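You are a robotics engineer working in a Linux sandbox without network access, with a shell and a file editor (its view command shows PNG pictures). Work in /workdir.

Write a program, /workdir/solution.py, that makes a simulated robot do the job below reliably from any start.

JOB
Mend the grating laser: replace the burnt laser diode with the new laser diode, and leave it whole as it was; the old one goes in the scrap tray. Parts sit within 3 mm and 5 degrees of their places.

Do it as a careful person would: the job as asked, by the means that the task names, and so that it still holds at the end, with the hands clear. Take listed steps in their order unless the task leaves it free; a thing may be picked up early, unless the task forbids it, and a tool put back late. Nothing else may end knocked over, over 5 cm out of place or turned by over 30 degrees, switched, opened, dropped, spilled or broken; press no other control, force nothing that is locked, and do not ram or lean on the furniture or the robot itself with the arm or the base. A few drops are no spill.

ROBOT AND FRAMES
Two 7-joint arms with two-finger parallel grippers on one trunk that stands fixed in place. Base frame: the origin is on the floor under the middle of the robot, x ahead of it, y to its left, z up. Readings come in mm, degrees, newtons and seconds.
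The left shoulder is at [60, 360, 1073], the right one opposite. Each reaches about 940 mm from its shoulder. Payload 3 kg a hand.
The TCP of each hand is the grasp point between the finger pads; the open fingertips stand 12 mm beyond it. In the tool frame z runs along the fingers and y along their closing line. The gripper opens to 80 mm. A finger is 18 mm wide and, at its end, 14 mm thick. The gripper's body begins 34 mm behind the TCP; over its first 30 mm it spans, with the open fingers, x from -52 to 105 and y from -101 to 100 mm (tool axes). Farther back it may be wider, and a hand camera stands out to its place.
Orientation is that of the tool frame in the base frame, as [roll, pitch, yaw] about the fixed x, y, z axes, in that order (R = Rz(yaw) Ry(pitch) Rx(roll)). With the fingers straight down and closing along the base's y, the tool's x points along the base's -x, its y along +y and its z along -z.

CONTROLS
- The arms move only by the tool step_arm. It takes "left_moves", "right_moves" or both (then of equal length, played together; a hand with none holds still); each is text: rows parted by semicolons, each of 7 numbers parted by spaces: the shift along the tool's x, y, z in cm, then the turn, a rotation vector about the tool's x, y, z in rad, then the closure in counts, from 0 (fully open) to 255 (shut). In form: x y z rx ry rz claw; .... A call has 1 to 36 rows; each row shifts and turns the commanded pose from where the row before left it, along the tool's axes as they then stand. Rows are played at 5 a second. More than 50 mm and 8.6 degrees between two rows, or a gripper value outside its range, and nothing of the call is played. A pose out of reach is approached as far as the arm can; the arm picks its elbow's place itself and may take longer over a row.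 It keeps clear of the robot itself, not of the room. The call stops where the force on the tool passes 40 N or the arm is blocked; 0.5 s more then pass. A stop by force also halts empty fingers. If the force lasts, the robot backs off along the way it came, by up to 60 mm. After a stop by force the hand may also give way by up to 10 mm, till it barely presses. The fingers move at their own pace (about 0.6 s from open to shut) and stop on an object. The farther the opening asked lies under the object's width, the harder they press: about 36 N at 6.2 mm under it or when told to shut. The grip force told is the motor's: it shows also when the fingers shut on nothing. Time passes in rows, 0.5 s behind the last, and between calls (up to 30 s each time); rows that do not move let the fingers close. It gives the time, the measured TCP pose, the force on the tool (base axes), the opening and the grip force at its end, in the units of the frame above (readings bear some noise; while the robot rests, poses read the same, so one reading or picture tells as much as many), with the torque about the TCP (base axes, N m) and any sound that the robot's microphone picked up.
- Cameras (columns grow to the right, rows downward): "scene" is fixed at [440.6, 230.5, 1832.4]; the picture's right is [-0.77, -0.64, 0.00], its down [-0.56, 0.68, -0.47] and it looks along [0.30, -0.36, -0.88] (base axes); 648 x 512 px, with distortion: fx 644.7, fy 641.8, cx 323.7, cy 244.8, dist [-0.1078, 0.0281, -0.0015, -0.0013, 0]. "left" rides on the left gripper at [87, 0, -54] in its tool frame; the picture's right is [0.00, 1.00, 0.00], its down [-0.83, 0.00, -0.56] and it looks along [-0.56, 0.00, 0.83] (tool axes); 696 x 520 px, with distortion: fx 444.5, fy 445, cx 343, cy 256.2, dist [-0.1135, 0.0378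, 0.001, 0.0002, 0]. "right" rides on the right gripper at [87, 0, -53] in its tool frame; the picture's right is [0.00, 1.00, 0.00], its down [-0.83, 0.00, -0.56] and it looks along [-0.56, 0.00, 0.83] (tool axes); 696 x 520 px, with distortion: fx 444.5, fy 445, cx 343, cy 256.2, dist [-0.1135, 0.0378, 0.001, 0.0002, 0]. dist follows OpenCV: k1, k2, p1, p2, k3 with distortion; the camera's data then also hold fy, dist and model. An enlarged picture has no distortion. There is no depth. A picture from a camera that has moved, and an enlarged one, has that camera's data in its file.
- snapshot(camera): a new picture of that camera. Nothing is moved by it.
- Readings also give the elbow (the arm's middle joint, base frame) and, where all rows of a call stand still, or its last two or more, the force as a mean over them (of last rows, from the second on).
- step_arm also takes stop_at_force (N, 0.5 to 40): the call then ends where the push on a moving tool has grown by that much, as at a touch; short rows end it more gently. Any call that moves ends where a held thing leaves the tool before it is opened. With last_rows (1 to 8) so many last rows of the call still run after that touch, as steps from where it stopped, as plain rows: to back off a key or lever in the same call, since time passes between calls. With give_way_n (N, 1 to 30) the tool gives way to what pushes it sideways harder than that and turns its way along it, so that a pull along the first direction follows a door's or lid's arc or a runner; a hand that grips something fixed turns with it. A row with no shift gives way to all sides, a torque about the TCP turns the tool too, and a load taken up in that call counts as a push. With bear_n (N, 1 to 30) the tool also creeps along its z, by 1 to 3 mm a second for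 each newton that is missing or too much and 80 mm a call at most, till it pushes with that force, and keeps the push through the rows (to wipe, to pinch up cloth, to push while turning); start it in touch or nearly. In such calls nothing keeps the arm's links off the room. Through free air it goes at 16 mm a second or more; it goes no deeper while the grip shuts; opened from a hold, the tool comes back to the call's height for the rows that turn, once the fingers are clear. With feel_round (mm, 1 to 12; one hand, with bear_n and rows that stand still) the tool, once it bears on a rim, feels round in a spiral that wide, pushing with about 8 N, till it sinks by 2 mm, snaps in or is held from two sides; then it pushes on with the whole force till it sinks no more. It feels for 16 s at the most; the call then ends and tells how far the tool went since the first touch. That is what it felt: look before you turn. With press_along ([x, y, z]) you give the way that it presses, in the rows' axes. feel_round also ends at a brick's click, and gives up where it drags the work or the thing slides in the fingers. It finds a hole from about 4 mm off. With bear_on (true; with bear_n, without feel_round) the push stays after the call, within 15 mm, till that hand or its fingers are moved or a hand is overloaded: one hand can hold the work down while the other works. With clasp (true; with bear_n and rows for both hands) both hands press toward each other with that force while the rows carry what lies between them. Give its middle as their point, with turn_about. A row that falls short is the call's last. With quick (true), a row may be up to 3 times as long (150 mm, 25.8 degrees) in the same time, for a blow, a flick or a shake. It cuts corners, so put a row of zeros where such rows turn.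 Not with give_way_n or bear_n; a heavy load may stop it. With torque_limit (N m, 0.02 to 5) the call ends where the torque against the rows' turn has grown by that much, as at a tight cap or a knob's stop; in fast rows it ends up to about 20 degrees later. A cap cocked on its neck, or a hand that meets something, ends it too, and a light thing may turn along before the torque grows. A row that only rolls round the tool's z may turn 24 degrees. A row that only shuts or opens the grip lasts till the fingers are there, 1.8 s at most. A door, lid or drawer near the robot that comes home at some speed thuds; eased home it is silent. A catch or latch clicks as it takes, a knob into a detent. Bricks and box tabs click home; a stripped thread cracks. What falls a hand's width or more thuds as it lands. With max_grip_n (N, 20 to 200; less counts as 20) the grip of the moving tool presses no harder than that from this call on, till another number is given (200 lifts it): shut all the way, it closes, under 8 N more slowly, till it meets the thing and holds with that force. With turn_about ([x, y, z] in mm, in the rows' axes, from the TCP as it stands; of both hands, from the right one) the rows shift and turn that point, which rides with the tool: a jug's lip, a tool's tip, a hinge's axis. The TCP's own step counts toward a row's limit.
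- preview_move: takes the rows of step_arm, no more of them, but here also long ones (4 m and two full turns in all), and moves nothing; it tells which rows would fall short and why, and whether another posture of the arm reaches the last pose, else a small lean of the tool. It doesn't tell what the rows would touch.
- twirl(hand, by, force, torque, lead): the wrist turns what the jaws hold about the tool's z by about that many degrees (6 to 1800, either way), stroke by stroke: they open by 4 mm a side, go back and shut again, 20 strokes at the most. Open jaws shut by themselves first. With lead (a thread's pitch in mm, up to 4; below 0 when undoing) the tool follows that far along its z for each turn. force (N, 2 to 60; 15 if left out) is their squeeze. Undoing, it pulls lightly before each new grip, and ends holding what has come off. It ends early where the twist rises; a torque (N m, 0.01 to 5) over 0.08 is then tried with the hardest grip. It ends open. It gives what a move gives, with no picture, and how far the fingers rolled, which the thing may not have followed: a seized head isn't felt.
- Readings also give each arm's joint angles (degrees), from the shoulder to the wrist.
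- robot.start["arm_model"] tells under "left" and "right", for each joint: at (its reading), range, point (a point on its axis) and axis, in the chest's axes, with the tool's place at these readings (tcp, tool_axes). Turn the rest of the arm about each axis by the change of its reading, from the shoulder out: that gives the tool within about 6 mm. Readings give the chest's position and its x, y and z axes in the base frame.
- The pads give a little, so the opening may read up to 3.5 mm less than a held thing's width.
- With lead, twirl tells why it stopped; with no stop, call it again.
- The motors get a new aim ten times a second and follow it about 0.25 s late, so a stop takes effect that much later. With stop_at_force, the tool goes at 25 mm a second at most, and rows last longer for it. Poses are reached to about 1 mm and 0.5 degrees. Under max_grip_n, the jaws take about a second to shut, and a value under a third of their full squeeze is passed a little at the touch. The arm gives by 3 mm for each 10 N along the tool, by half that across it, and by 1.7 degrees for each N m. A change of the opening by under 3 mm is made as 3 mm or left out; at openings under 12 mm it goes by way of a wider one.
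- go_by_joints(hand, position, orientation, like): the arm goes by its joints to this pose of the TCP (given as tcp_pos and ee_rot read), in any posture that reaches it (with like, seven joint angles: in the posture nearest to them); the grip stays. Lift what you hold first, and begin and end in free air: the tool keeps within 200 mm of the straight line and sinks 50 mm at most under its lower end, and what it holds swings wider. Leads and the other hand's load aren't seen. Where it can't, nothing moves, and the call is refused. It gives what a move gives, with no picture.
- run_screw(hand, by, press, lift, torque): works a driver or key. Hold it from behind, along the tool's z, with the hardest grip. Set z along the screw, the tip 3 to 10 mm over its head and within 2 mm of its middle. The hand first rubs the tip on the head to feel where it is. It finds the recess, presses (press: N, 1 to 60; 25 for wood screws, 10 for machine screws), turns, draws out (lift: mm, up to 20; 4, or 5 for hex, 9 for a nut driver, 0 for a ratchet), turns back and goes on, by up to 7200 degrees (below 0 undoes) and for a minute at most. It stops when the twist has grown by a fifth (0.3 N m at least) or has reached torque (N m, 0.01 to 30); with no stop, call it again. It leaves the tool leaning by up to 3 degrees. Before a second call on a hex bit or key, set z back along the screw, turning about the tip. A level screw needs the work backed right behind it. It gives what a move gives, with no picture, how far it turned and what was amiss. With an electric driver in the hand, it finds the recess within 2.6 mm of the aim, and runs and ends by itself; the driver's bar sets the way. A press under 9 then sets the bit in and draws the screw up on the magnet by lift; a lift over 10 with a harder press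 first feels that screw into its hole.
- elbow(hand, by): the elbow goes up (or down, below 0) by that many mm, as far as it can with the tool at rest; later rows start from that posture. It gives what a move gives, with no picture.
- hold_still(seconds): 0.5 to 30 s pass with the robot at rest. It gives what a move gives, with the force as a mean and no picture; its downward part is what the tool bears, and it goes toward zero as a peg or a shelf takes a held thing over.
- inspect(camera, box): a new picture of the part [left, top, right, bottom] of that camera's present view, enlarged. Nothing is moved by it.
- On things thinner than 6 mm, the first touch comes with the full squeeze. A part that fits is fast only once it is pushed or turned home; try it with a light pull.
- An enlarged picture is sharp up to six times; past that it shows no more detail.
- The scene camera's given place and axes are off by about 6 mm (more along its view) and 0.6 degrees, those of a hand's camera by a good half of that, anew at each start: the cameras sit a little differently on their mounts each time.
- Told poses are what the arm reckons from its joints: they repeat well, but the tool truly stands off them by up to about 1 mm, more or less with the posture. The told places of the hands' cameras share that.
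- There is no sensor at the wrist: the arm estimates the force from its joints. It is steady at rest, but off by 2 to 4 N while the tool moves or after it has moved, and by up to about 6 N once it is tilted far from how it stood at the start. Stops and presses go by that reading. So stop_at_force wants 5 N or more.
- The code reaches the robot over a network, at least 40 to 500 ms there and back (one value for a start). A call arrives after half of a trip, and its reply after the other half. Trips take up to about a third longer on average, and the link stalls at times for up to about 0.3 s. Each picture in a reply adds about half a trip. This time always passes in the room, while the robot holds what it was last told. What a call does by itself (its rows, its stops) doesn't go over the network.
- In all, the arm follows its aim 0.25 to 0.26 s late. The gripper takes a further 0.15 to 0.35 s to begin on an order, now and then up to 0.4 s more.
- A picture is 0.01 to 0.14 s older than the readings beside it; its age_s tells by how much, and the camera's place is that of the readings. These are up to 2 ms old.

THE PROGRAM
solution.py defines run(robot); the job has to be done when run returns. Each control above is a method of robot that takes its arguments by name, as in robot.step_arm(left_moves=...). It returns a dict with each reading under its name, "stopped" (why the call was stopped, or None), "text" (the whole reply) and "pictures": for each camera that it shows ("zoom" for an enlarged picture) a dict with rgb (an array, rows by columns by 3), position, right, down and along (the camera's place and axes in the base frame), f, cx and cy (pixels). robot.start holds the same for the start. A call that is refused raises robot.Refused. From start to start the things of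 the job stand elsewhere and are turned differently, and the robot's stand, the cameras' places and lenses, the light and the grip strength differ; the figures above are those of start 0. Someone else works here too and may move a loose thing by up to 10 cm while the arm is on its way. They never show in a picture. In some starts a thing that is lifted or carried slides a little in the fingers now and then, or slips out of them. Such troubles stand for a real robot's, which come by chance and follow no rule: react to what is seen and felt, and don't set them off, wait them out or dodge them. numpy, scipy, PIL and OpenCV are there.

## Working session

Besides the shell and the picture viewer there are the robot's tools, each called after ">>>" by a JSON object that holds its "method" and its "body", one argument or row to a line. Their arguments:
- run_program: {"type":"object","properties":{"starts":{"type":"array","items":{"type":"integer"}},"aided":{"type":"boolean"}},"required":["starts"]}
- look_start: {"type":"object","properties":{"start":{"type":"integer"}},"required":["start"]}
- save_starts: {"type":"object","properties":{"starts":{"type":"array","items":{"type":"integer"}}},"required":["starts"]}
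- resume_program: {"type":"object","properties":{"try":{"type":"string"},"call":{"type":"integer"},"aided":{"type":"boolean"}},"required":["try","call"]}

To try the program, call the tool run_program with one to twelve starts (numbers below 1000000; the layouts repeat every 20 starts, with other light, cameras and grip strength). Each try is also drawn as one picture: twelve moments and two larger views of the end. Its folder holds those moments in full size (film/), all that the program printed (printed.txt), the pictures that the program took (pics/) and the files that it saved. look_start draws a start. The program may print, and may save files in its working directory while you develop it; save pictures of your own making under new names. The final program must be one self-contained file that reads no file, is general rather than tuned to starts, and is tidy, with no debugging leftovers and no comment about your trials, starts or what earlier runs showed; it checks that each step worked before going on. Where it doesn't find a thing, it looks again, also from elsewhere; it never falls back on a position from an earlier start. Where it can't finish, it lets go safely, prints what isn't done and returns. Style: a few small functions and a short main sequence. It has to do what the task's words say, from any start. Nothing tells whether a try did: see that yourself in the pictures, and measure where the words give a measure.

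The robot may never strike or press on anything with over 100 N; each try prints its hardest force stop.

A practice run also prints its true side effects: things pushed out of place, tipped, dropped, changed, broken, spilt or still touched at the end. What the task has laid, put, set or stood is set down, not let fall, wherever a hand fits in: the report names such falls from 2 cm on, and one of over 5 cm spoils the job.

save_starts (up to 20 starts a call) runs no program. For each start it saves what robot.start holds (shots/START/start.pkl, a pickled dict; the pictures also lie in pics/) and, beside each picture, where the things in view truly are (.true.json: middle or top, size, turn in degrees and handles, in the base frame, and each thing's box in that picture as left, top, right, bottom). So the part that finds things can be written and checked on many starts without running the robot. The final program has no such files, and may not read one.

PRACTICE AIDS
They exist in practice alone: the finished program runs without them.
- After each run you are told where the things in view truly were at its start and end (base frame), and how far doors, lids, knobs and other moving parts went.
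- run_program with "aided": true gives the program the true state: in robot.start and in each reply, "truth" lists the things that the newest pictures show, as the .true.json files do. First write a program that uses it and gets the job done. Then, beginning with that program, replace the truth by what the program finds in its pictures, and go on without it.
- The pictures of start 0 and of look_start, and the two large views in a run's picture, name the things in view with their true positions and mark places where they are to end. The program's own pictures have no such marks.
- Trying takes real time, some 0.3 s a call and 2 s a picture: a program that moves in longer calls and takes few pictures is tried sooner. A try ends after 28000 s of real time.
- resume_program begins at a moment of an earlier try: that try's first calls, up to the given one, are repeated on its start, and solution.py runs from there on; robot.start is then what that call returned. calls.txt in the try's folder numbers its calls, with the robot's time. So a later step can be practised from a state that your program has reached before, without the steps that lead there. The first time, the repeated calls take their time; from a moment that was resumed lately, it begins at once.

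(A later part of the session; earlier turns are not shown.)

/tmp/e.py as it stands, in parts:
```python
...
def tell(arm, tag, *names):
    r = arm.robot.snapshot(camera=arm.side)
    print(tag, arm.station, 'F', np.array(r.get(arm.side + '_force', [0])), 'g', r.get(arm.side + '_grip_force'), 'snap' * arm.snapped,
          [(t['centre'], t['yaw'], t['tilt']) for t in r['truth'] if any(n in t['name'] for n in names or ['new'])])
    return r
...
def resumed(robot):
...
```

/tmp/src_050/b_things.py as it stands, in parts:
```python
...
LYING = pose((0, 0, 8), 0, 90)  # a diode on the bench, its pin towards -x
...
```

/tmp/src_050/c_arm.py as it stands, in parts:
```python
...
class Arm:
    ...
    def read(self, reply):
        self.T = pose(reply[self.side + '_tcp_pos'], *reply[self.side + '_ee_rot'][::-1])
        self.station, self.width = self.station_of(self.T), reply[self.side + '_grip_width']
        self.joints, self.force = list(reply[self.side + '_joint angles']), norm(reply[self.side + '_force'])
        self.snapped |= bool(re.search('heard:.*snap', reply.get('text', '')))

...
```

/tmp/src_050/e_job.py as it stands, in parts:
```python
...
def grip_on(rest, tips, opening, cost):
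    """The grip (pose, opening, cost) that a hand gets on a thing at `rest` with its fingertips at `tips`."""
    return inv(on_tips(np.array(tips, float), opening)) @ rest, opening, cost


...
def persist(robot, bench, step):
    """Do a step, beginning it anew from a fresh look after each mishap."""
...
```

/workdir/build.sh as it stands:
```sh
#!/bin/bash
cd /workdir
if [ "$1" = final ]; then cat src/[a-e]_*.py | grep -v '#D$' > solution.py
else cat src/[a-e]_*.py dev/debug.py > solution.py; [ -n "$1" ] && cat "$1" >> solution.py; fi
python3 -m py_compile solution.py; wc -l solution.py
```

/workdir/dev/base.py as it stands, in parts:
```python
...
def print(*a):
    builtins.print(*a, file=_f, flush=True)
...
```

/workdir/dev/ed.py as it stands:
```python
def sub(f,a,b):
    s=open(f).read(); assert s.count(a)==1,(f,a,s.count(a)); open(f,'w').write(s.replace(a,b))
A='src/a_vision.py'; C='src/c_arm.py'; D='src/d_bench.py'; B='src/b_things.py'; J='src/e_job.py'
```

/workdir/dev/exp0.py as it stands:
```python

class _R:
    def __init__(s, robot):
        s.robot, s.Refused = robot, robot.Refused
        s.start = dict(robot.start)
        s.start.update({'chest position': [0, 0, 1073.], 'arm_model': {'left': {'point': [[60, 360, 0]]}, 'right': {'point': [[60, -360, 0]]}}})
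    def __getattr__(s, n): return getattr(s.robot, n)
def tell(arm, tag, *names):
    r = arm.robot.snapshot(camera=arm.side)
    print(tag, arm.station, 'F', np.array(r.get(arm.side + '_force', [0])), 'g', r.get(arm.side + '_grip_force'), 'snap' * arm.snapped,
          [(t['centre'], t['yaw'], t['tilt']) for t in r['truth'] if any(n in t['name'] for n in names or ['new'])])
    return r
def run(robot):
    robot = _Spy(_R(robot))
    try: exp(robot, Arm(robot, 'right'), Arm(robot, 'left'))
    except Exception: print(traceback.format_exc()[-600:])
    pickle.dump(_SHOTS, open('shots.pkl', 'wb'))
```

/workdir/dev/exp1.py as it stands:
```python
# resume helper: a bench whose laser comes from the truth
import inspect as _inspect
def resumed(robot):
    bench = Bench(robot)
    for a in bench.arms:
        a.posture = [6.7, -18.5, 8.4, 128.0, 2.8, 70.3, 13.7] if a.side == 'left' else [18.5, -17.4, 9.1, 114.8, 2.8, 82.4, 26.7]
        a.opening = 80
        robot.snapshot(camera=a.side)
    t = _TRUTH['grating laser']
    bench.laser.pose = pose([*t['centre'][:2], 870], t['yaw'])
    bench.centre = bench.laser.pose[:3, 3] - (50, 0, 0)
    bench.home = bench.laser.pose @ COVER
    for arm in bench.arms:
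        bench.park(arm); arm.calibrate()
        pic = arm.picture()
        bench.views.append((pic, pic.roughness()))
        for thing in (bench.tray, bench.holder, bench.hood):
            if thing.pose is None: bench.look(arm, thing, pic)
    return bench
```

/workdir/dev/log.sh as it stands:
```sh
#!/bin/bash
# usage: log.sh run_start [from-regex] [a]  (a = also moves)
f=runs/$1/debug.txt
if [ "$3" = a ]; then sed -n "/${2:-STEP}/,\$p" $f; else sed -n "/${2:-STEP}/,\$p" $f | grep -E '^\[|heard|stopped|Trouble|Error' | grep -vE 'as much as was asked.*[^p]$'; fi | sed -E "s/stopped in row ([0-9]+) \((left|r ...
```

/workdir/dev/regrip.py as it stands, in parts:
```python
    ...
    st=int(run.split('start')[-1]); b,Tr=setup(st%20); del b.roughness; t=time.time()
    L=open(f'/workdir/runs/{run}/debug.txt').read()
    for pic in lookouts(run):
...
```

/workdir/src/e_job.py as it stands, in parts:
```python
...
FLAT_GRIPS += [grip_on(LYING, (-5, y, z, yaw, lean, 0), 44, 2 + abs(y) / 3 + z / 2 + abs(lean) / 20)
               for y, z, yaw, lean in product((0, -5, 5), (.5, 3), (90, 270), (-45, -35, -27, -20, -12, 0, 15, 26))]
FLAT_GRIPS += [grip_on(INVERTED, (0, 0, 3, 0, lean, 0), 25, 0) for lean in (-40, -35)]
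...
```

```bash
cd /workdir && exec python3 - <<'EOF'
exec(open('dev/ed.py').read())
sub(J,"product((0, -5, 5), (.5, 3), (90, 270)","product((0, -5, 5), (.5, 2.5), (90, 270)")
import glob,re,collections
rows=collections.defaultdict(list)
for d in sorted(glob.glob('runs/04[279]_*')+glob.glob('runs/032_*')):
    try: L=open(d+'/debug.txt').read()
    except: continue
    st=int(d.split('start')[1])
    w=re.findall(r'way (hood|burnt diode|new diode) (\w)\w+ (\S+) \[.*?\] (\d+) (\d+)',L)
    h=re.findall(r'hold \w+ (\S+)',L); c=re.findall(r'carry (\w+)(?: diode)? (\S+)',L)
    f=lambda n:min([(float(x[2]),int(x[4])) for x in w if x[0]==n],default=None)
    rows[st%20].append(f"{st:4} hood {f('hood')} burnt {f('burnt diode')} new {f('new diode')} hold {min(map(float,h),default=None)} carry {min([(float(x[1]),x[0]) for x in c],default=None)}")
for k in sorted(rows):
    for r in rows[k]: print(k,r)
EOF
```

```text
0  120 hood (3.1, 25) burnt (5.0, 93) new (2.1, 10) hold 9.1 carry (8.8, 'burnt')
1  121 hood (10.6, 25) burnt (2.8, 94) new (9.7, 7) hold 9.5 carry (9.8, 'burnt')
2  122 hood (10.6, 19) burnt (1.5, 75) new (8.7, 620) hold 2.9 carry (5.0, 'burnt')
2  142 hood (10.6, 17) burnt (0.5, 81) new (8.8, 631) hold 6.1 carry (5.1, 'burnt')
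3  123 hood (3.9, 19) burnt (5.0, 87) new (9.1, 5) hold 9.7 carry (10.2, 'burnt')
4  124 hood (10.6, 25) burnt (3.2, 91) new (3.4, 1) hold -4.9 carry (6.7, 'burnt')
4  144 hood (10.6, 25) burnt (3.2, 93) new (7.4, 670) hold -4.7 carry (6.7, 'burnt')
5  125 hood (10.6, 24) burnt (0.7, 97) new (9.7, 9) hold 8.5 carry (4.8, 'burnt')
6  126 hood (10.1, 17) burnt (2.1, 83) new (-4.6, 73) hold 5.0 carry (6.2, 'burnt')
6  146 hood (10.1, 17) burnt (2.0, 81) new (-3.9, 97) hold 7.3 carry (5.7, 'burnt')
7   47 hood (6.6, 23) burnt (1.8, 74) new (-4.5, 1) hold 7.0 carry (5.7, 'burnt')
7  127 hood (9.6, 22) burnt (1.2, 74) new (-5.2, 1) hold 5.6 carry (8.5, 'burnt')
7  147 hood (9.6, 22) burnt (1.8, 75) new (-4.6, 2) hold 8.0 carry (8.7, 'burnt')
8  128 hood (9.6, 28) burnt (3.0, 90) new (7.0, 163) hold 8.3 carry (6.9, 'burnt')
8  148 hood (9.6, 27) burnt (2.9, 91) new (2.2, 1) hold 8.4 carry (-99.0, 'new')
9  109 hood (6.1, 25) burnt (1.8, 82) new (5.4, 6) hold 8.3 carry (6.6, 'burnt')
9  129 hood (5.7, 25) burnt (1.9, 87) new (9.6, 12) hold 7.5 carry (5.8, 'burnt')
9  149 hood (5.1, 23) burnt (1.9, 85) new (8.2, 9) hold 9.0 carry (6.8, 'burnt')
10  110 hood (10.1, 29) burnt (5.0, 85) new (6.1, 288) hold 8.2 carry (9.7, 'burnt')
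10  110 hood (9.3, 20) burnt (4.4, 75) new (9.5, 8) hold 6.9 carry (6.4, 'burnt')
10  130 hood (10.1, 29) burnt (4.2, 84) new (11.3, 718) hold 6.9 carry (6.4, 'burnt')
10  150 hood (10.1, 20) burnt (4.4, 78) new (8.2, 8) hold 6.9 carry (6.2, 'burnt')
11  111 hood (9.6, 26) burnt (3.4, 86) new (7.9, 491) hold 7.3 carry (6.0, 'burnt')
11  111 hood (9.6, 26) burnt (3.4, 87) new (7.9, 480) hold 6.7 carry (6.9, 'burnt')
11  131 hood (9.5, 23) burnt (5.1, 81) new (8.1, 450) hold 8.4 carry (10.2, 'burnt')
12  112 hood (10.1, 25) burnt (6.3, 870) new (7.7, 443) hold None carry (10.2, 'burnt')
12  112 hood (10.1, 25) burnt (4.3, 93) new (7.7, 438) hold 9.4 carry (9.7, 'burnt')
13  113 hood (2.9, 27) burnt (1.9, 83) new (4.1, 216) hold 8.8 carry (6.7, 'burnt')
13  113 hood (2.0, 24) burnt (1.9, 89) new (4.3, 216) hold 5.0 carry (5.5, 'burnt')
14  114 hood (7.5, 20) burnt (2.5, 96) new (9.6, 8) hold 9.3 carry (7.5, 'burnt')
14   54 hood (8.4, 20) burnt (4.5, 95) new (9.6, 11) hold 8.9 carry (9.3, 'burnt')
14  134 hood (7.0, 19) burnt (4.8, 96) new (5.8, 9) hold 8.6 carry (7.2, 'burnt')
15  115 hood (10.1, 25) burnt (2.3, 86) new (8.6, 434) hold 9.5 carry (8.9, 'burnt')
15  135 hood (10.1, 25) burnt (4.1, 82) new (6.8, 433) hold 9.5 carry (9.7, 'burnt')
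16  116 hood (10.6, 25) burnt (2.0, 93) new (9.6, 8) hold 9.4 carry (10.0, 'burnt')
16   56 hood (10.6, 24) burnt (3.2, 99) new (7.3, 8) hold 9.4 carry (6.4, 'burnt')
16  136 hood (10.6, 25) burnt (2.8, 99) new (4.6, 8) hold 9.4 carry (6.9, 'burnt')
17  117 hood (8.2, 15) burnt (3.1, 88) new (4.6, 149) hold 9.2 carry (6.0, 'burnt')
17  117 hood (10.1, 28) burnt (4.6, 87) new (4.6, 152) hold 5.4 carry (7.3, 'burnt')
17  137 hood (10.1, 25) burnt (2.7, 87) new (4.0, 107) hold 6.6 carry (9.7, 'burnt')
18  138 hood (10.1, 14) burnt (-1.4, 63) new (6.0, 6) hold 0.6 carry (7.4, 'burnt')
18  138 hood (10.1, 14) burnt (2.1, 66) new (6.0, 6) hold 5.1 carry (4.2, 'burnt')
18  158 hood (10.1, 14) burnt (1.8, 67) new (6.0, 253) hold 5.2 carry (8.0, 'burnt')
19  119 hood (2.6, 27) burnt (3.6, 85) new (7.3, 200) hold 8.4 carry (10.0, 'burnt')
19  119 hood (2.6, 25) burnt (3.5, 84) new (9.6, 9) hold 8.3 carry (5.7, 'burnt')
19  139 hood (6.3, 26) burnt (1.2, 82) new (9.7, 9) hold 5.0 carry (5.4, 'burnt')
```

```bash
cd /workdir && awk '$2>150 && $2<185' runs/050_start207/calls.txt | tr '\n' ';'; cat > /tmp/e1.py <<'EOF'

def exp(robot, r, l):
    global FLAT_GRIPS
    FLAT_GRIPS = list(filter(secure, [grip_on(LYING, (-5, y, 2.5, yaw, lean, 0), 44, 2) for y, yaw, lean in product((0, -5, 5), (90, 270), (-45, -35, -27, -20, -12, 0, 15, 26))]))
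    bench = resumed(robot)
    print(persist(robot, bench, fit_new_diode))
    arm = min(bench.arms, key=lambda a: a.station[2])
    tell(arm, 'end')
EOF
cat dev/exp0.py dev/exp1.py /tmp/e1.py > /tmp/e.py; ./build.sh /tmp/e.py
```

```text
83 150.2 s step_arm;84 153.2 s step_arm;85 154.8 s step_arm;86 156.8 s step_arm;87 156.9 s snapshot;88 157.3 s inspect;89 157.6 s snapshot;90 158.1 s inspect;91 159.9 s step_arm;92 167.1 s step_arm;93 168.4 s go_by_joints;94 171.5 s step_arm;95 171.6 s snapshot;96 172.1 s inspect;97 173.1 s snapshot;98 173.6 s inspect;99 178.8 s step_arm;100 183.8 s step_arm;101 183.9 s snapshot;102 184.5 s inspect;1356 solution.py
```

>>> {"method": "resume_program", "body": {
  "try": "050_start207",
  "call": 94,
  "aided": true
}}

```text
start 207: the program ran to its end; ended at 291 s after 71 calls; force stops 0; side effects: none; picture: runs/055_start207/film.png
truly, at the start (base frame, mm): grating laser middle [799.0, -126.0, 895.0], turned -86.0 degrees; laser hood middle [797.0, -126.0, 932.0], turned -86.0 degrees; new laser diode middle [892.0, -66.0, 878.0], turned 29.0 degrees; ecdl scrap top [660.0, -131.0, 874.0], turned 92.0 degrees; scrap tray middle [660.0, -131.0, 881.0], turned 92.0 degrees; ball driver middle [747.0, 163.0, 881.0], turned 80.0 degrees; diode holder middle [690.0, -32.0, 879.0], turned -90.0 degrees; white lint-free cloth middle [832.0, -348.0, 871.0], its own corners [[715.0, -479.0, 874.0], [954.0, -467.0, 871.0], [944.0, -225.0, 871.0], [705.0, -237.0, 871.0]], 100% lying open
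truly, at the end (base frame, mm): grating laser middle [799.0, -126.0, 895.0], turned -86.0 degrees; laser hood middle [782.0, -337.0, 909.0], turned -86.0 degrees; new laser diode middle [797.0, -96.0, 924.0], turned 71.0 degrees; burnt laser diode middle [665.0, -138.0, 882.0], turned 86.0 degrees; ecdl scrap top [660.0, -131.0, 874.0], turned 92.0 degrees; diode holder middle [690.0, -32.0, 879.0], turned -90.0 degrees; scrap tray middle [660.0, -131.0, 881.0], turned 92.0 degrees; ball driver middle [747.0, 163.0, 881.0], turned 80.0 degrees; white lint-free cloth middle [832.0, -348.0, 870.0], its own corners [[715.0, -479.0, 874.0], [954.0, -467.0, 871.0], [944.0, -225.0, 871.0], [705.0, -237.0, 871.0]], 100% lying open; top tool cabinet drawer middle [832.0, -290.0, 744.0], slid to 0.0 (shut 0.0, open 445.0); laser leaflet middle [1073.0, -245.0, 1003.0], turned -89.0 degrees; cap middle [1070.0, 150.0, 999.0], turned 0.0 degrees; lab bottle middle [1070.0, 150.0, 938.0], turned 0.0 degrees; second tool cabinet drawer middle [832.0, -290.0, 609.0], slid to 0.0 (shut 0.0, open 445.0)
truly, parts that move: top tool cabinet drawer slides from 0 (shut) to 445 (open) mm: 0 at the start, 0 to 0 on the way, 0 at the end; second tool cabinet drawer slides from 0 (shut) to 445 (open) mm: 0 at the start, 0 to 0 on the way, 0 at the end; top optics cabinet drawer slides from 0 (shut) to 445 (open) mm: 0 at the start, 0 to 0 on the way, 0 at the end
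True
end [794.5 -89.4 976.8 -74.1  50.   -0.7] F [0] g None snap [([797.0, -96.0, 924.0], 71.0, 1)]
```

```bash
cd /workdir && W=170 dev/log.sh 055_start207 'STEP fit' | head -50; ./build.sh final; cp solution.py /tmp/final_056.py; diff /tmp/final_050.py solution.py
```

```text
[9] STEP fit_new_diode 0 
[11] look right laser 0.94 0.87 [798.8 -127.2 868.5] yaw -86.9 ERR [-0.2 -1.2 -1.5] ty -86.0 s06
[12] look right new diode NOT SEEN s07
[13] look right new diode 0.55 0.38 [733.9 -324.7 908.3] yaw -85.1 z [0.085, -0.996, 0.0] ERR [-158.5 -253.7 30.3] ty 29.0 tilt 90 s08
[14] look right new diode 0.47 0.64 [757. -314.6 878.7] yaw -86.0 z [0.07, -0.998, 0.009] ERR [-135.4 -243.6 0.7] ty 29.0 tilt 90 s09
[15] look right new diode 0.45 0.85 [893.5 -73.6 877.9] yaw -61.4 z [0.478, -0.878, -0.001] ERR [-0.9 -3.2 -0.1] ty 29.0 tilt 90 s10
[15] in socket new diode [-18.4 97.5 -49.3] 
[19] look right new diode 1.00 0.97 [894. -72. 878.3] yaw -61.1 z [0.483, -0.875, -0.007] ERR [-0.4 -1.6 0.4] ty 29.0 tilt 90 s11
[20] way new diode right -2.9 [891.7 -67.7 887.6 208.7 -27. -0.4] 44 2 
[23] look right new diode 1.00 0.86 [895. -73.6 879.2] yaw -61.8 z [0.473, -0.881, -0.007] ERR [0.7 -3.2 1.3] ty 29.0 tilt 90 s12
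[24] way new diode right -0.2 [892.7 -69.3 888.5 208. -27. -0.4] 44 2 
[31] take new diode short 0.9 width 34.3 
[32] carry new diode 6.8 [661.2 -249.8 887.5 90. -27. -0. ] 
[35] grip new diode 0.92 [0.7 2.4 1.4] yaw 0.0 z [0.001, -0.012, 1.0] ERR [-0.8 -1.7 1. ] ty -89.0 tilt 89 s13
[37] lay new diode short 1.0 
[40] PREVIEW left hand would fall short: row 13, 14, 15, 16, 17, 18 (row 13: the arm would meet the other arm; short by 23.0 mm and 4.0 degrees; no clear posture reaches 
[40] way new diode left 3.8 [651.6 -249.5 886.5 -179.9 -40. 0. ] 25 9 
[47] look left new diode 0.97 0.95 [657.8 -248.1 879. ] yaw -179.1 z [-1.0, -0.016, -0.0] ERR [-0.2 -1. 1. ] ty -89.0 tilt 90 s14
[48] way new diode left 8.5 [652.8 -248.2 886.5 -179.1 -40. -0. ] 25 9 
[55] take new diode short -0.6 width 15.4 
[56] carry new diode 12.6 [795.4 -90.5 931.9 -74.9 50. 0. ] 
[59] grip new diode 0.67 [-0.4 0.9 -1.4] yaw -0.0 z [-0.001, -0.002, 1.0] ERR [0.8 1.5 -0.3] ty 70.0 s15
[61] look left laser 0.74 0.66 [799. -124.9 869.2] yaw -86.7 ERR [-0. 1.1 -0.8] ty -86.0 s16
[63] sink new diode short 5.9 [0.1 -0.1 5.9 0.1 -0.2 -0. ] 
 <64> l t 281.5 n 9 [794.9 -89.1 930.9] [-179.9 50.7 105.3] F [-3.9 0. 19.8] w 15.4 J [17 58 18 63 44 34 -84] {'bear_n': 24} heard: snap
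[64] pushed 24 0 True 
[65] inserted [0.3 -0.4 -2.8 0.5 0.1 -0.5] 
[69] look left new diode 0.75 0.62 [797.4 -95.5 927.9] yaw -75.2 z [0.016, -0.004, 1.0] ERR [0.3 0.5 -1.1] ty 71.0 tilt 1 s17
[70] look left laser 0.55 0.48 [798.8 -125. 869.1] yaw -86.7 ERR [-0.2 1. -0.9] ty -86.0 s18
[70] in socket new diode [0.5 0.3 0.1] 
1241 solution.py
818c818
<                for y, z, yaw, lean in product((0, -5, 5), (.5, 3), (90, 270), (-45, -35, -27, -20, -12, 0, 15, 26))]
---
>                for y, z, yaw, lean in product((0, -5, 5), (.5, 2.5), (90, 270), (-45, -35, -27, -20, -12, 0, 15, 26))]
```

>>> {"method": "run_program", "body": {
  "starts": [227,247,210,211,212,213,214,215,216,217,218,219]
}}

```text
start 227: the program ran to its end; ended at 405 s after 218 calls; force stops 0; side effects: none; picture: runs/056_start227/film.png
truly, at the start (base frame, mm): grating laser middle [799.0, -126.0, 895.0], turned -86.0 degrees; laser hood middle [797.0, -126.0, 932.0], turned -86.0 degrees; new laser diode middle [892.0, -66.0, 878.0], turned 29.0 degrees; ecdl scrap top [660.0, -131.0, 874.0], turned 92.0 degrees; ball driver middle [747.0, 163.0, 881.0], turned 80.0 degrees; diode holder middle [690.0, -32.0, 879.0], turned -90.0 degrees; scrap tray middle [660.0, -131.0, 881.0], turned 92.0 degrees; white lint-free cloth middle [832.0, -348.0, 871.0], its own corners [[715.0, -479.0, 874.0], [954.0, -467.0, 871.0], [944.0, -225.0, 871.0], [705.0, -237.0, 871.0]], 100% lying open
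truly, at the end (base frame, mm): grating laser middle [799.0, -126.0, 895.0], turned -86.0 degrees; laser hood middle [797.0, -126.0, 932.0], turned -87.0 degrees; new laser diode middle [797.0, -96.0, 924.0], turned 84.0 degrees; burnt laser diode middle [660.0, -126.0, 882.0], turned -94.0 degrees; ecdl scrap top [660.0, -131.0, 874.0], turned 92.0 degrees; scrap tray middle [660.0, -131.0, 881.0], turned 92.0 degrees; white lint-free cloth middle [832.0, -348.0, 871.0], its own corners [[715.0, -479.0, 874.0], [954.0, -467.0, 871.0], [944.0, -225.0, 871.0], [705.0, -237.0, 871.0]], 100% lying open
truly, parts that move: top tool cabinet drawer slides from 0 (shut) to 445 (open) mm: 0 at the start, 0 to 0 on the way, 0 at the end; second tool cabinet drawer slides from 0 (shut) to 445 (open) mm: 0 at the start, 0 to 0 on the way, 0 at the end; top optics cabinet drawer slides from 0 (shut) to 445 (open) mm: 0 at the start, 0 to 0 on the way, 0 at the end; third tool cabinet drawer slides from 0 (shut) to 445 (open) mm: 0 at the start, 0 to 0 on the way, 0 at the end
fit_new_diode: the new diode left the fingers
The laser is mended.

start 247: the program ran to its end; ended at 402 s after 183 calls; force stops 0; side effects: none; picture: runs/056_start247/film.png
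truly, at the start (base frame, mm): grating laser middle [799.0, -126.0, 895.0], turned -86.0 degrees; laser hood middle [797.0, -126.0, 932.0], turned -86.0 degrees; new laser diode middle [892.0, -66.0, 878.0], turned 29.0 degrees; ecdl scrap top [660.0, -131.0, 874.0], turned 92.0 degrees; scrap tray middle [660.0, -131.0, 881.0], turned 92.0 degrees; ball driver middle [747.0, 163.0, 881.0], turned 80.0 degrees; diode holder middle [690.0, -32.0, 879.0], turned -90.0 degrees
truly, at the end (base frame, mm): grating laser middle [799.0, -126.0, 895.0], turned -86.0 degrees; laser hood middle [797.0, -126.0, 932.0], turned -87.0 degrees; new laser diode middle [797.0, -96.0, 924.0], turned -157.0 degrees; burnt laser diode middle [665.0, -134.0, 882.0], turned 86.0 degrees; ecdl scrap top [660.0, -131.0, 874.0], turned 92.0 degrees; scrap tray middle [660.0, -131.0, 881.0], turned 92.0 degrees; white lint-free cloth middle [832.0, -348.0, 871.0], its own corners [[715.0, -479.0, 874.0], [954.0, -467.0, 871.0], [944.0, -225.0, 871.0], [705.0, -237.0, 871.0]], 100% lying open
truly, parts that move: top tool cabinet drawer slides from 0 (shut) to 445 (open) mm: 0 at the start, 0 to 0 on the way, 0 at the end; second tool cabinet drawer slides from 0 (shut) to 445 (open) mm: 0 at the start, 0 to 0 on the way, 0 at the end; top optics cabinet drawer slides from 0 (shut) to 445 (open) mm: 0 at the start, 0 to 0 on the way, 0 at the end; third tool cabinet drawer slides from 0 (shut) to 445 (open) mm: 0 at the start, 0 to 0 on the way, 0 at the end
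The laser is mended.

start 210: the program ran to its end; ended at 334 s after 180 calls; force stops 0; side effects: none; picture: runs/056_start210/film.png
truly, at the start (base frame, mm): grating laser middle [756.0, 15.0, 895.0], turned -147.0 degrees; laser hood middle [755.0, 17.0, 932.0], turned -147.0 degrees; new laser diode middle [670.0, 145.0, 878.0], turned 97.0 degrees; ecdl scrap top [591.0, 15.0, 874.0], turned -90.0 degrees; white lint-free cloth middle [732.0, -198.0, 871.0], its own corners [[615.0, -329.0, 874.0], [854.0, -317.0, 871.0], [844.0, -75.0, 871.0], [605.0, -87.0, 871.0]], 100% lying open; ball driver middle [647.0, 313.0, 881.0], turned 80.0 degrees; scrap tray middle [591.0, 15.0, 881.0], turned -90.0 degrees; diode holder middle [615.0, 122.0, 879.0], turned -90.0 degrees; laser leaflet middle [974.0, -94.0, 1003.0], turned -92.0 degrees; top tool cabinet drawer middle [732.0, -140.0, 744.0], slid to 0.0 (shut 0.0, open 445.0)
truly, at the end (base frame, mm): grating laser middle [756.0, 15.0, 895.0], turned -147.0 degrees; laser hood middle [756.0, 17.0, 932.0], turned -147.0 degrees; new laser diode middle [781.0, 32.0, 924.0], turned 135.0 degrees; burnt laser diode middle [590.0, 15.0, 882.0], turned -133.0 degrees; ecdl scrap top [591.0, 15.0, 874.0], turned -90.0 degrees; white lint-free cloth middle [732.0, -198.0, 871.0], its own corners [[615.0, -329.0, 874.0], [854.0, -317.0, 871.0], [844.0, -75.0, 871.0], [605.0, -87.0, 871.0]], 100% lying open; scrap tray middle [591.0, 15.0, 881.0], turned -90.0 degrees; ball driver middle [647.0, 313.0, 881.0], turned 80.0 degrees
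truly, parts that move: top tool cabinet drawer slides from 0 (shut) to 445 (open) mm: 0 at the start, 0 to 0 on the way, 0 at the end; second tool cabinet drawer slides from 0 (shut) to 445 (open) mm: 0 at the start, 0 to 0 on the way, 0 at the end; top optics cabinet drawer slides from 0 (shut) to 445 (open) mm: 0 at the start, 0 to 0 on the way, 0 at the end; third tool cabinet drawer slides from 0 (shut) to 445 (open) mm: 0 at the start, 0 to 0 on the way, 0 at the end
The laser is mended.

start 211: the program ran to its end; ended at 334 s after 183 calls; force stops 0; side effects: none; picture: runs/056_start211/film.png
truly, at the start (base frame, mm): grating laser middle [766.0, 10.0, 895.0], turned -97.0 degrees; laser hood middle [765.0, 10.0, 932.0], turned -97.0 degrees; new laser diode middle [656.0, 16.0, 878.0], turned -22.0 degrees; ecdl scrap top [573.0, 30.0, 874.0], turned 140.0 degrees; ball driver middle [647.0, 313.0, 881.0], turned 80.0 degrees; diode holder middle [590.0, 118.0, 879.0], turned -90.0 degrees; scrap tray middle [573.0, 30.0, 881.0], turned 140.0 degrees; white lint-free cloth middle [732.0, -198.0, 871.0], its own corners [[615.0, -329.0, 874.0], [854.0, -317.0, 871.0], [844.0, -75.0, 871.0], [605.0, -87.0, 871.0]], 100% lying open; cap middle [970.0, 300.0, 999.0], turned 0.0 degrees
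truly, at the end (base frame, mm): grating laser middle [766.0, 10.0, 895.0], turned -97.0 degrees; laser hood middle [765.0, 10.0, 932.0], turned -97.0 degrees; new laser diode middle [770.0, 40.0, 924.0], turned -146.0 degrees; burnt laser diode middle [575.0, 34.0, 882.0], turned 146.0 degrees; ecdl scrap top [573.0, 30.0, 874.0], turned 140.0 degrees; white lint-free cloth middle [732.0, -198.0, 871.0], its own corners [[615.0, -329.0, 874.0], [854.0, -317.0, 871.0], [844.0, -75.0, 871.0], [605.0, -87.0, 871.0]], 100% lying open; scrap tray middle [573.0, 30.0, 881.0], turned 140.0 degrees; ball driver middle [647.0, 313.0, 881.0], turned 80.0 degrees
truly, parts that move: top tool cabinet drawer slides from 0 (shut) to 445 (open) mm: 0 at the start, 0 to 0 on the way, 0 at the end; second tool cabinet drawer slides from 0 (shut) to 445 (open) mm: 0 at the start, 0 to 0 on the way, 0 at the end; third tool cabinet drawer slides from 0 (shut) to 445 (open) mm: 0 at the start, 0 to 0 on the way, 0 at the end
The laser is mended.

start 212: the program ran to its end; ended at 322 s after 180 calls; force stops 0; side effects: none; picture: runs/056_start212/film.png
truly, at the start (base frame, mm): grating laser middle [756.0, -47.0, 895.0], turned -75.0 degrees; laser hood middle [755.0, -47.0, 932.0], turned -75.0 degrees; new laser diode middle [656.0, -93.0, 878.0], turned 153.0 degrees; ecdl scrap top [591.0, -85.0, 874.0], turned -90.0 degrees; ball driver middle [647.0, 213.0, 881.0], turned 80.0 degrees; diode holder middle [590.0, 18.0, 879.0], turned -90.0 degrees; scrap tray middle [591.0, -85.0, 881.0], turned -90.0 degrees; white lint-free cloth middle [732.0, -298.0, 871.0], its own corners [[615.0, -429.0, 874.0], [854.0, -417.0, 871.0], [844.0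, -175.0, 871.0], [605.0, -187.0, 871.0]], 100% lying open; cap middle [970.0, 200.0, 999.0], turned 0.0 degrees
truly, at the end (base frame, mm): grating laser middle [756.0, -47.0, 895.0], turned -75.0 degrees; laser hood middle [754.0, -47.0, 932.0], turned -75.0 degrees; new laser diode middle [748.0, -18.0, 924.0], turned -154.0 degrees; burnt laser diode middle [592.0, -85.0, 882.0], turned -96.0 degrees; ecdl scrap top [591.0, -85.0, 874.0], turned -90.0 degrees; scrap tray middle [591.0, -85.0, 881.0], turned -90.0 degrees; white lint-free cloth middle [732.0, -298.0, 871.0], its own corners [[615.0, -429.0, 874.0], [854.0, -417.0, 871.0], [844.0, -175.0, 871.0], [605.0, -187.0, 871.0]], 100% lying open; diode holder middle [590.0, 18.0, 879.0], turned -90.0 degrees
truly, parts that move: top tool cabinet drawer slides from 0 (shut) to 445 (open) mm: 0 at the start, 0 to 0 on the way, 0 at the end; second tool cabinet drawer slides from 0 (shut) to 445 (open) mm: 0 at the start, 0 to 0 on the way, 0 at the end; third tool cabinet drawer slides from 0 (shut) to 445 (open) mm: 0 at the start, 0 to 0 on the way, 0 at the end
The laser is mended.

start 213: the program ran to its end; ended at 433 s after 207 calls; force stops 0; side effects: none; picture: runs/056_start213/film.png
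truly, at the start (base frame, mm): grating laser middle [761.0, 71.0, 895.0], turned -90.0 degrees; laser hood middle [760.0, 71.0, 932.0], turned -90.0 degrees; new laser diode middle [615.0, 124.0, 878.0], turned -37.0 degrees; ecdl scrap top [635.0, 49.0, 874.0], turned -174.0 degrees; white lint-free cloth middle [732.0, -148.0, 871.0], its own corners [[615.0, -279.0, 874.0], [854.0, -267.0, 871.0], [844.0, -25.0, 871.0], [605.0, -37.0, 871.0]], 100% lying open; ball driver middle [647.0, 363.0, 881.0], turned 80.0 degrees; diode holder middle [583.0, 151.0, 879.0], turned -70.0 degrees; scrap tray middle [635.0, 49.0, 881.0], turned -174.0 degrees
truly, at the end (base frame, mm): grating laser middle [760.0, 72.0, 895.0], turned -92.0 degrees; laser hood middle [759.0, 72.0, 932.0], turned -92.0 degrees; new laser diode middle [762.0, 102.0, 924.0], turned 60.0 degrees; burnt laser diode middle [634.0, 49.0, 882.0], turned -132.0 degrees; ecdl scrap top [635.0, 49.0, 874.0], turned -174.0 degrees; ball driver middle [647.0, 363.0, 881.0], turned 80.0 degrees; diode holder middle [583.0, 151.0, 879.0], turned -70.0 degrees; scrap tray middle [635.0, 49.0, 881.0], turned -174.0 degrees
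truly, parts that move: top tool cabinet drawer slides from 0 (shut) to 445 (open) mm: 0 at the start, 0 to 0 on the way, 0 at the end; second tool cabinet drawer slides from 0 (shut) to 445 (open) mm: 0 at the start, 0 to 0 on the way, 0 at the end; third tool cabinet drawer slides from 0 (shut) to 445 (open) mm: 0 at the start, 0 to 0 on the way, 0 at the end
The laser is mended.

start 214: the program ran to its end; ended at 375 s after 188 calls; force stops 0; side effects: none; picture: runs/056_start214/film.png
truly, at the start (base frame, mm): grating laser middle [759.0, -26.0, 895.0], turned -58.0 degrees; laser hood middle [757.0, -27.0, 932.0], turned -58.0 degrees; new laser diode middle [658.0, 96.0, 878.0], turned -83.0 degrees; ecdl scrap top [570.0, -26.0, 874.0], turned 31.0 degrees; ball driver middle [647.0, 263.0, 881.0], turned 80.0 degrees; diode holder middle [590.0, 68.0, 879.0], turned -90.0 degrees; scrap tray middle [570.0, -26.0, 881.0], turned 31.0 degrees; white lint-free cloth middle [732.0, -248.0, 871.0], its own corners [[615.0, -379.0, 874.0], [854.0, -367.0, 871.0], [844.0, -125.0, 871.0], [605.0, -137.0, 871.0]], 100% lying open; cap middle [970.0, 250.0, 999.0], turned 0.0 degrees; lab bottle middle [970.0, 250.0, 938.0], turned 0.0 degrees; top optics cabinet drawer middle [732.0, 450.0, 744.0], slid to 0.0 (shut 0.0, open 445.0); top tool cabinet drawer middle [732.0, -190.0, 744.0], slid to 0.0 (shut 0.0, open 445.0)
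truly, at the end (base frame, mm): grating laser middle [759.0, -26.0, 895.0], turned -58.0 degrees; laser hood middle [758.0, -26.0, 932.0], turned -58.0 degrees; new laser diode middle [743.0, 0.0, 924.0], turned -153.0 degrees; burnt laser diode middle [570.0, -20.0, 882.0], turned 24.0 degrees; ecdl scrap top [570.0, -26.0, 874.0], turned 31.0 degrees; white lint-free cloth middle [732.0, -248.0, 871.0], its own corners [[616.0, -379.0, 874.0], [854.0, -367.0, 871.0], [844.0, -125.0, 871.0], [605.0, -137.0, 871.0]], 100% lying open; scrap tray middle [570.0, -26.0, 881.0], turned 31.0 degrees
truly, parts that move: top optics cabinet drawer slides from 0 (shut) to 445 (open) mm: 0 at the start, 0 to 0 on the way, 0 at the end; top tool cabinet drawer slides from 0 (shut) to 445 (open) mm: 0 at the start, 0 to 0 on the way, 0 at the end; second tool cabinet drawer slides from 0 (shut) to 445 (open) mm: 0 at the start, 0 to 0 on the way, 0 at the end; third tool cabinet drawer slides from 0 (shut) to 445 (open) mm: 0 at the start, 0 to 0 on the way, 0 at the end
The laser is mended.

start 215: the program ran to its end; ended at 435 s after 259 calls; force stops 0; side effects: none; picture: runs/056_start215/film.png
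truly, at the start (base frame, mm): grating laser middle [777.0, -90.0, 895.0], turned -87.0 degrees; laser hood middle [776.0, -90.0, 932.0], turned -87.0 degrees; new laser diode middle [692.0, 1.0, 878.0], turned 115.0 degrees; ecdl scrap top [629.0, -94.0, 874.0], turned -49.0 degrees; ball driver middle [647.0, 213.0, 881.0], turned 80.0 degrees; diode holder middle [638.0, 13.0, 879.0], turned -84.0 degrees; scrap tray middle [629.0, -94.0, 881.0], turned -49.0 degrees; cap middle [970.0, 200.0, 999.0], turned 0.0 degrees; lab bottle middle [970.0, 200.0, 938.0], turned 0.0 degrees; white lint-free cloth middle [732.0, -298.0, 871.0], its own corners [[615.0, -429.0, 874.0], [854.0, -417.0, 871.0], [844.0, -175.0, 871.0], [605.0, -187.0, 871.0]], 100% lying open
truly, at the end (base frame, mm): grating laser middle [777.0, -90.0, 895.0], turned -87.0 degrees; laser hood middle [776.0, -90.0, 932.0], turned -87.0 degrees; new laser diode middle [776.0, -60.0, 924.0], turned -13.0 degrees; burnt laser diode middle [633.0, -92.0, 882.0], turned -55.0 degrees; ecdl scrap top [629.0, -94.0, 874.0], turned -49.0 degrees; white lint-free cloth middle [732.0, -298.0, 871.0], its own corners [[615.0, -427.0, 874.0], [853.0, -417.0, 871.0], [844.0, -175.0, 871.0], [605.0, -186.0, 871.0]], 100% lying open; scrap tray middle [629.0, -94.0, 881.0], turned -49.0 degrees
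truly, parts that move: top tool cabinet drawer slides from 0 (shut) to 445 (open) mm: 0 at the start, 0 to 0 on the way, 0 at the end; second tool cabinet drawer slides from 0 (shut) to 445 (open) mm: 0 at the start, 0 to 0 on the way, 0 at the end; top optics cabinet drawer slides from 0 (shut) to 445 (open) mm: 0 at the start, 0 to 0 on the way, 0 at the end; third tool cabinet drawer slides from 0 (shut) to 445 (open) mm: 0 at the start, 0 to 0 on the way, 0 at the end
fit_new_diode: the new diode left the fingers
fit_new_diode: the new diode left the fingers
The laser is mended.

start 216: the program ran to its end; ended at 390 s after 184 calls; force stops 0; side effects: none; picture: runs/056_start216/film.png
truly, at the start (base frame, mm): grating laser middle [731.0, -49.0, 895.0], turned -93.0 degrees; laser hood middle [730.0, -49.0, 932.0], turned -93.0 degrees; new laser diode middle [691.0, 86.0, 878.0], turned 140.0 degrees; ecdl scrap top [591.0, -35.0, 874.0], turned -90.0 degrees; ball driver middle [647.0, 263.0, 881.0], turned 80.0 degrees; diode holder middle [590.0, 68.0, 879.0], turned -90.0 degrees; white lint-free cloth middle [732.0, -248.0, 871.0], its own corners [[615.0, -379.0, 874.0], [854.0, -367.0, 871.0], [844.0, -125.0, 871.0], [605.0, -137.0, 871.0]], 100% lying open; scrap tray middle [591.0, -35.0, 881.0], turned -90.0 degrees; cap middle [970.0, 250.0, 999.0], turned 0.0 degrees
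truly, at the end (base frame, mm): grating laser middle [730.0, -49.0, 895.0], turned -92.0 degrees; laser hood middle [728.0, -49.0, 932.0], turned -92.0 degrees; new laser diode middle [732.0, -19.0, 924.0], turned 86.0 degrees; burnt laser diode middle [596.0, -36.0, 882.0], turned 95.0 degrees; ecdl scrap top [591.0, -35.0, 874.0], turned -90.0 degrees; white lint-free cloth middle [732.0, -248.0, 871.0], its own corners [[615.0, -379.0, 874.0], [854.0, -367.0, 871.0], [844.0, -125.0, 871.0], [605.0, -137.0, 871.0]], 100% lying open; scrap tray middle [591.0, -35.0, 881.0], turned -90.0 degrees
truly, parts that move: top tool cabinet drawer slides from 0 (shut) to 445 (open) mm: 0 at the start, 0 to 0 on the way, 0 at the end; second tool cabinet drawer slides from 0 (shut) to 445 (open) mm: 0 at the start, 0 to 0 on the way, 0 at the end; top optics cabinet drawer slides from 0 (shut) to 445 (open) mm: 0 at the start, 0 to 0 on the way, 0 at the end; third tool cabinet drawer slides from 0 (shut) to 445 (open) mm: 0 at the start, 0 to 0 on the way, 0 at the end
The laser is mended.

start 217: the program ran to its end; ended at 332 s after 187 calls; force stops 0; side effects: none; picture: runs/056_start217/film.png
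truly, at the start (base frame, mm): grating laser middle [752.0, -14.0, 895.0], turned -99.0 degrees; laser hood middle [751.0, -14.0, 932.0], turned -99.0 degrees; new laser diode middle [567.0, 44.0, 878.0], turned 23.0 degrees; ecdl scrap top [591.0, -35.0, 874.0], turned -90.0 degrees; ball driver middle [647.0, 263.0, 881.0], turned 80.0 degrees; diode holder middle [609.0, 67.0, 879.0], turned -92.0 degrees; scrap tray middle [591.0, -35.0, 881.0], turned -90.0 degrees; cap middle [970.0, 250.0, 999.0], turned 0.0 degrees; white lint-free cloth middle [732.0, -248.0, 871.0], its own corners [[615.0, -379.0, 874.0], [854.0, -367.0, 871.0], [844.0, -125.0, 871.0], [605.0, -137.0, 871.0]], 100% lying open; lab bottle middle [970.0, 250.0, 938.0], turned 0.0 degrees
truly, at the end (base frame, mm): grating laser middle [810.0, -21.0, 895.0], turned -99.0 degrees; laser hood middle [809.0, -21.0, 932.0], turned -99.0 degrees; new laser diode middle [815.0, 9.0, 924.0], turned 164.0 degrees; burnt laser diode middle [592.0, -37.0, 882.0], turned 121.0 degrees; ecdl scrap top [591.0, -35.0, 874.0], turned -90.0 degrees; scrap tray middle [591.0, -35.0, 881.0], turned -90.0 degrees; white lint-free cloth middle [732.0, -248.0, 871.0], its own corners [[615.0, -379.0, 874.0], [854.0, -367.0, 871.0], [844.0, -125.0, 871.0], [605.0, -137.0, 871.0]], 100% lying open
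truly, parts that move: top tool cabinet drawer slides from 0 (shut) to 445 (open) mm: 0 at the start, 0 to 0 on the way, 0 at the end; second tool cabinet drawer slides from 0 (shut) to 445 (open) mm: 0 at the start, 0 to 0 on the way, 0 at the end
The laser is mended.

start 218: the program ran to its end; ended at 426 s after 279 calls; force stops 0; side effects: ecdl burnt on the floor; ecdl burnt was dropped, not set down; picture: runs/056_start218/film.png
truly, at the start (base frame, mm): grating laser middle [795.0, -117.0, 895.0], turned -144.0 degrees; laser hood middle [794.0, -116.0, 932.0], turned -144.0 degrees; new laser diode middle [641.0, -77.0, 878.0], turned 119.0 degrees; ecdl scrap top [640.0, -163.0, 874.0], turned 84.0 degrees; ball driver middle [697.0, 163.0, 881.0], turned 80.0 degrees; diode holder middle [640.0, -32.0, 879.0], turned -90.0 degrees; scrap tray middle [640.0, -163.0, 881.0], turned 84.0 degrees; cap middle [1020.0, 150.0, 999.0], turned 0.0 degrees
truly, at the end (base frame, mm): grating laser middle [795.0, -117.0, 895.0], turned -144.0 degrees; laser hood middle [795.0, -346.0, 909.0], turned -144.0 degrees; new laser diode middle [641.0, -77.0, 878.0], turned 119.0 degrees; ecdl scrap top [640.0, -163.0, 874.0], turned 84.0 degrees; ball driver middle [697.0, 163.0, 881.0], turned 80.0 degrees; diode holder middle [640.0, -32.0, 879.0], turned -90.0 degrees; scrap tray middle [640.0, -163.0, 881.0], turned 84.0 degrees
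truly, parts that move: top tool cabinet drawer slides from 0 (shut) to 445 (open) mm: 0 at the start, 0 to 0 on the way, 0 at the end; second tool cabinet drawer slides from 0 (shut) to 445 (open) mm: 0 at the start, 0 to 0 on the way, 0 at the end
scrap_burnt_diode: the burnt diode left the fingers
scrap_burnt_diode: the burnt diode is nowhere to be seen
scrap_burnt_diode: the burnt diode is nowhere to be seen
scrap_burnt_diode: the burnt diode is nowhere to be seen
scrap_burnt_diode: the burnt diode is nowhere to be seen
scrap_burnt_diode: the burnt diode is nowhere to be seen
Not done: putting the burnt diode in the scrap tray, fitting the new diode, putting the hood back

start 219: the program ran to its end; ended at 378 s after 189 calls; force stops 0; side effects: none; picture: runs/056_start219/film.png
truly, at the start (base frame, mm): grating laser middle [769.0, 84.0, 895.0], turned -90.0 degrees; laser hood middle [767.0, 85.0, 932.0], turned -90.0 degrees; new laser diode middle [657.0, 166.0, 878.0], turned -102.0 degrees; ecdl scrap top [581.0, 82.0, 874.0], turned 170.0 degrees; ball driver middle [647.0, 363.0, 881.0], turned 80.0 degrees; white lint-free cloth middle [732.0, -148.0, 871.0], its own corners [[615.0, -279.0, 874.0], [854.0, -267.0, 871.0], [844.0, -25.0, 871.0], [605.0, -37.0, 871.0]], 100% lying open; diode holder middle [590.0, 168.0, 879.0], turned -90.0 degrees; scrap tray middle [581.0, 82.0, 881.0], turned 170.0 degrees
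truly, at the end (base frame, mm): grating laser middle [769.0, 84.0, 895.0], turned -90.0 degrees; laser hood middle [767.0, 84.0, 932.0], turned -90.0 degrees; new laser diode middle [769.0, 114.0, 924.0], turned 69.0 degrees; burnt laser diode middle [582.0, 85.0, 882.0], turned -125.0 degrees; ecdl scrap top [581.0, 82.0, 874.0], turned 170.0 degrees; ball driver middle [647.0, 363.0, 881.0], turned 80.0 degrees; diode holder middle [590.0, 168.0, 879.0], turned -90.0 degrees; scrap tray middle [581.0, 82.0, 881.0], turned 170.0 degrees
truly, parts that move: top tool cabinet drawer slides from 0 (shut) to 445 (open) mm: 0 at the start, 0 to 0 on the way, 0 at the end; second tool cabinet drawer slides from 0 (shut) to 445 (open) mm: 0 at the start, 0 to 0 on the way, 0 at the end; top optics cabinet drawer slides from 0 (shut) to 445 (open) mm: 0 at the start, 0 to 0 on the way, 0 at the end; third tool cabinet drawer slides from 0 (shut) to 445 (open) mm: 0 at the start, 0 to 0 on the way, 0 at the end
The laser is mended.
```

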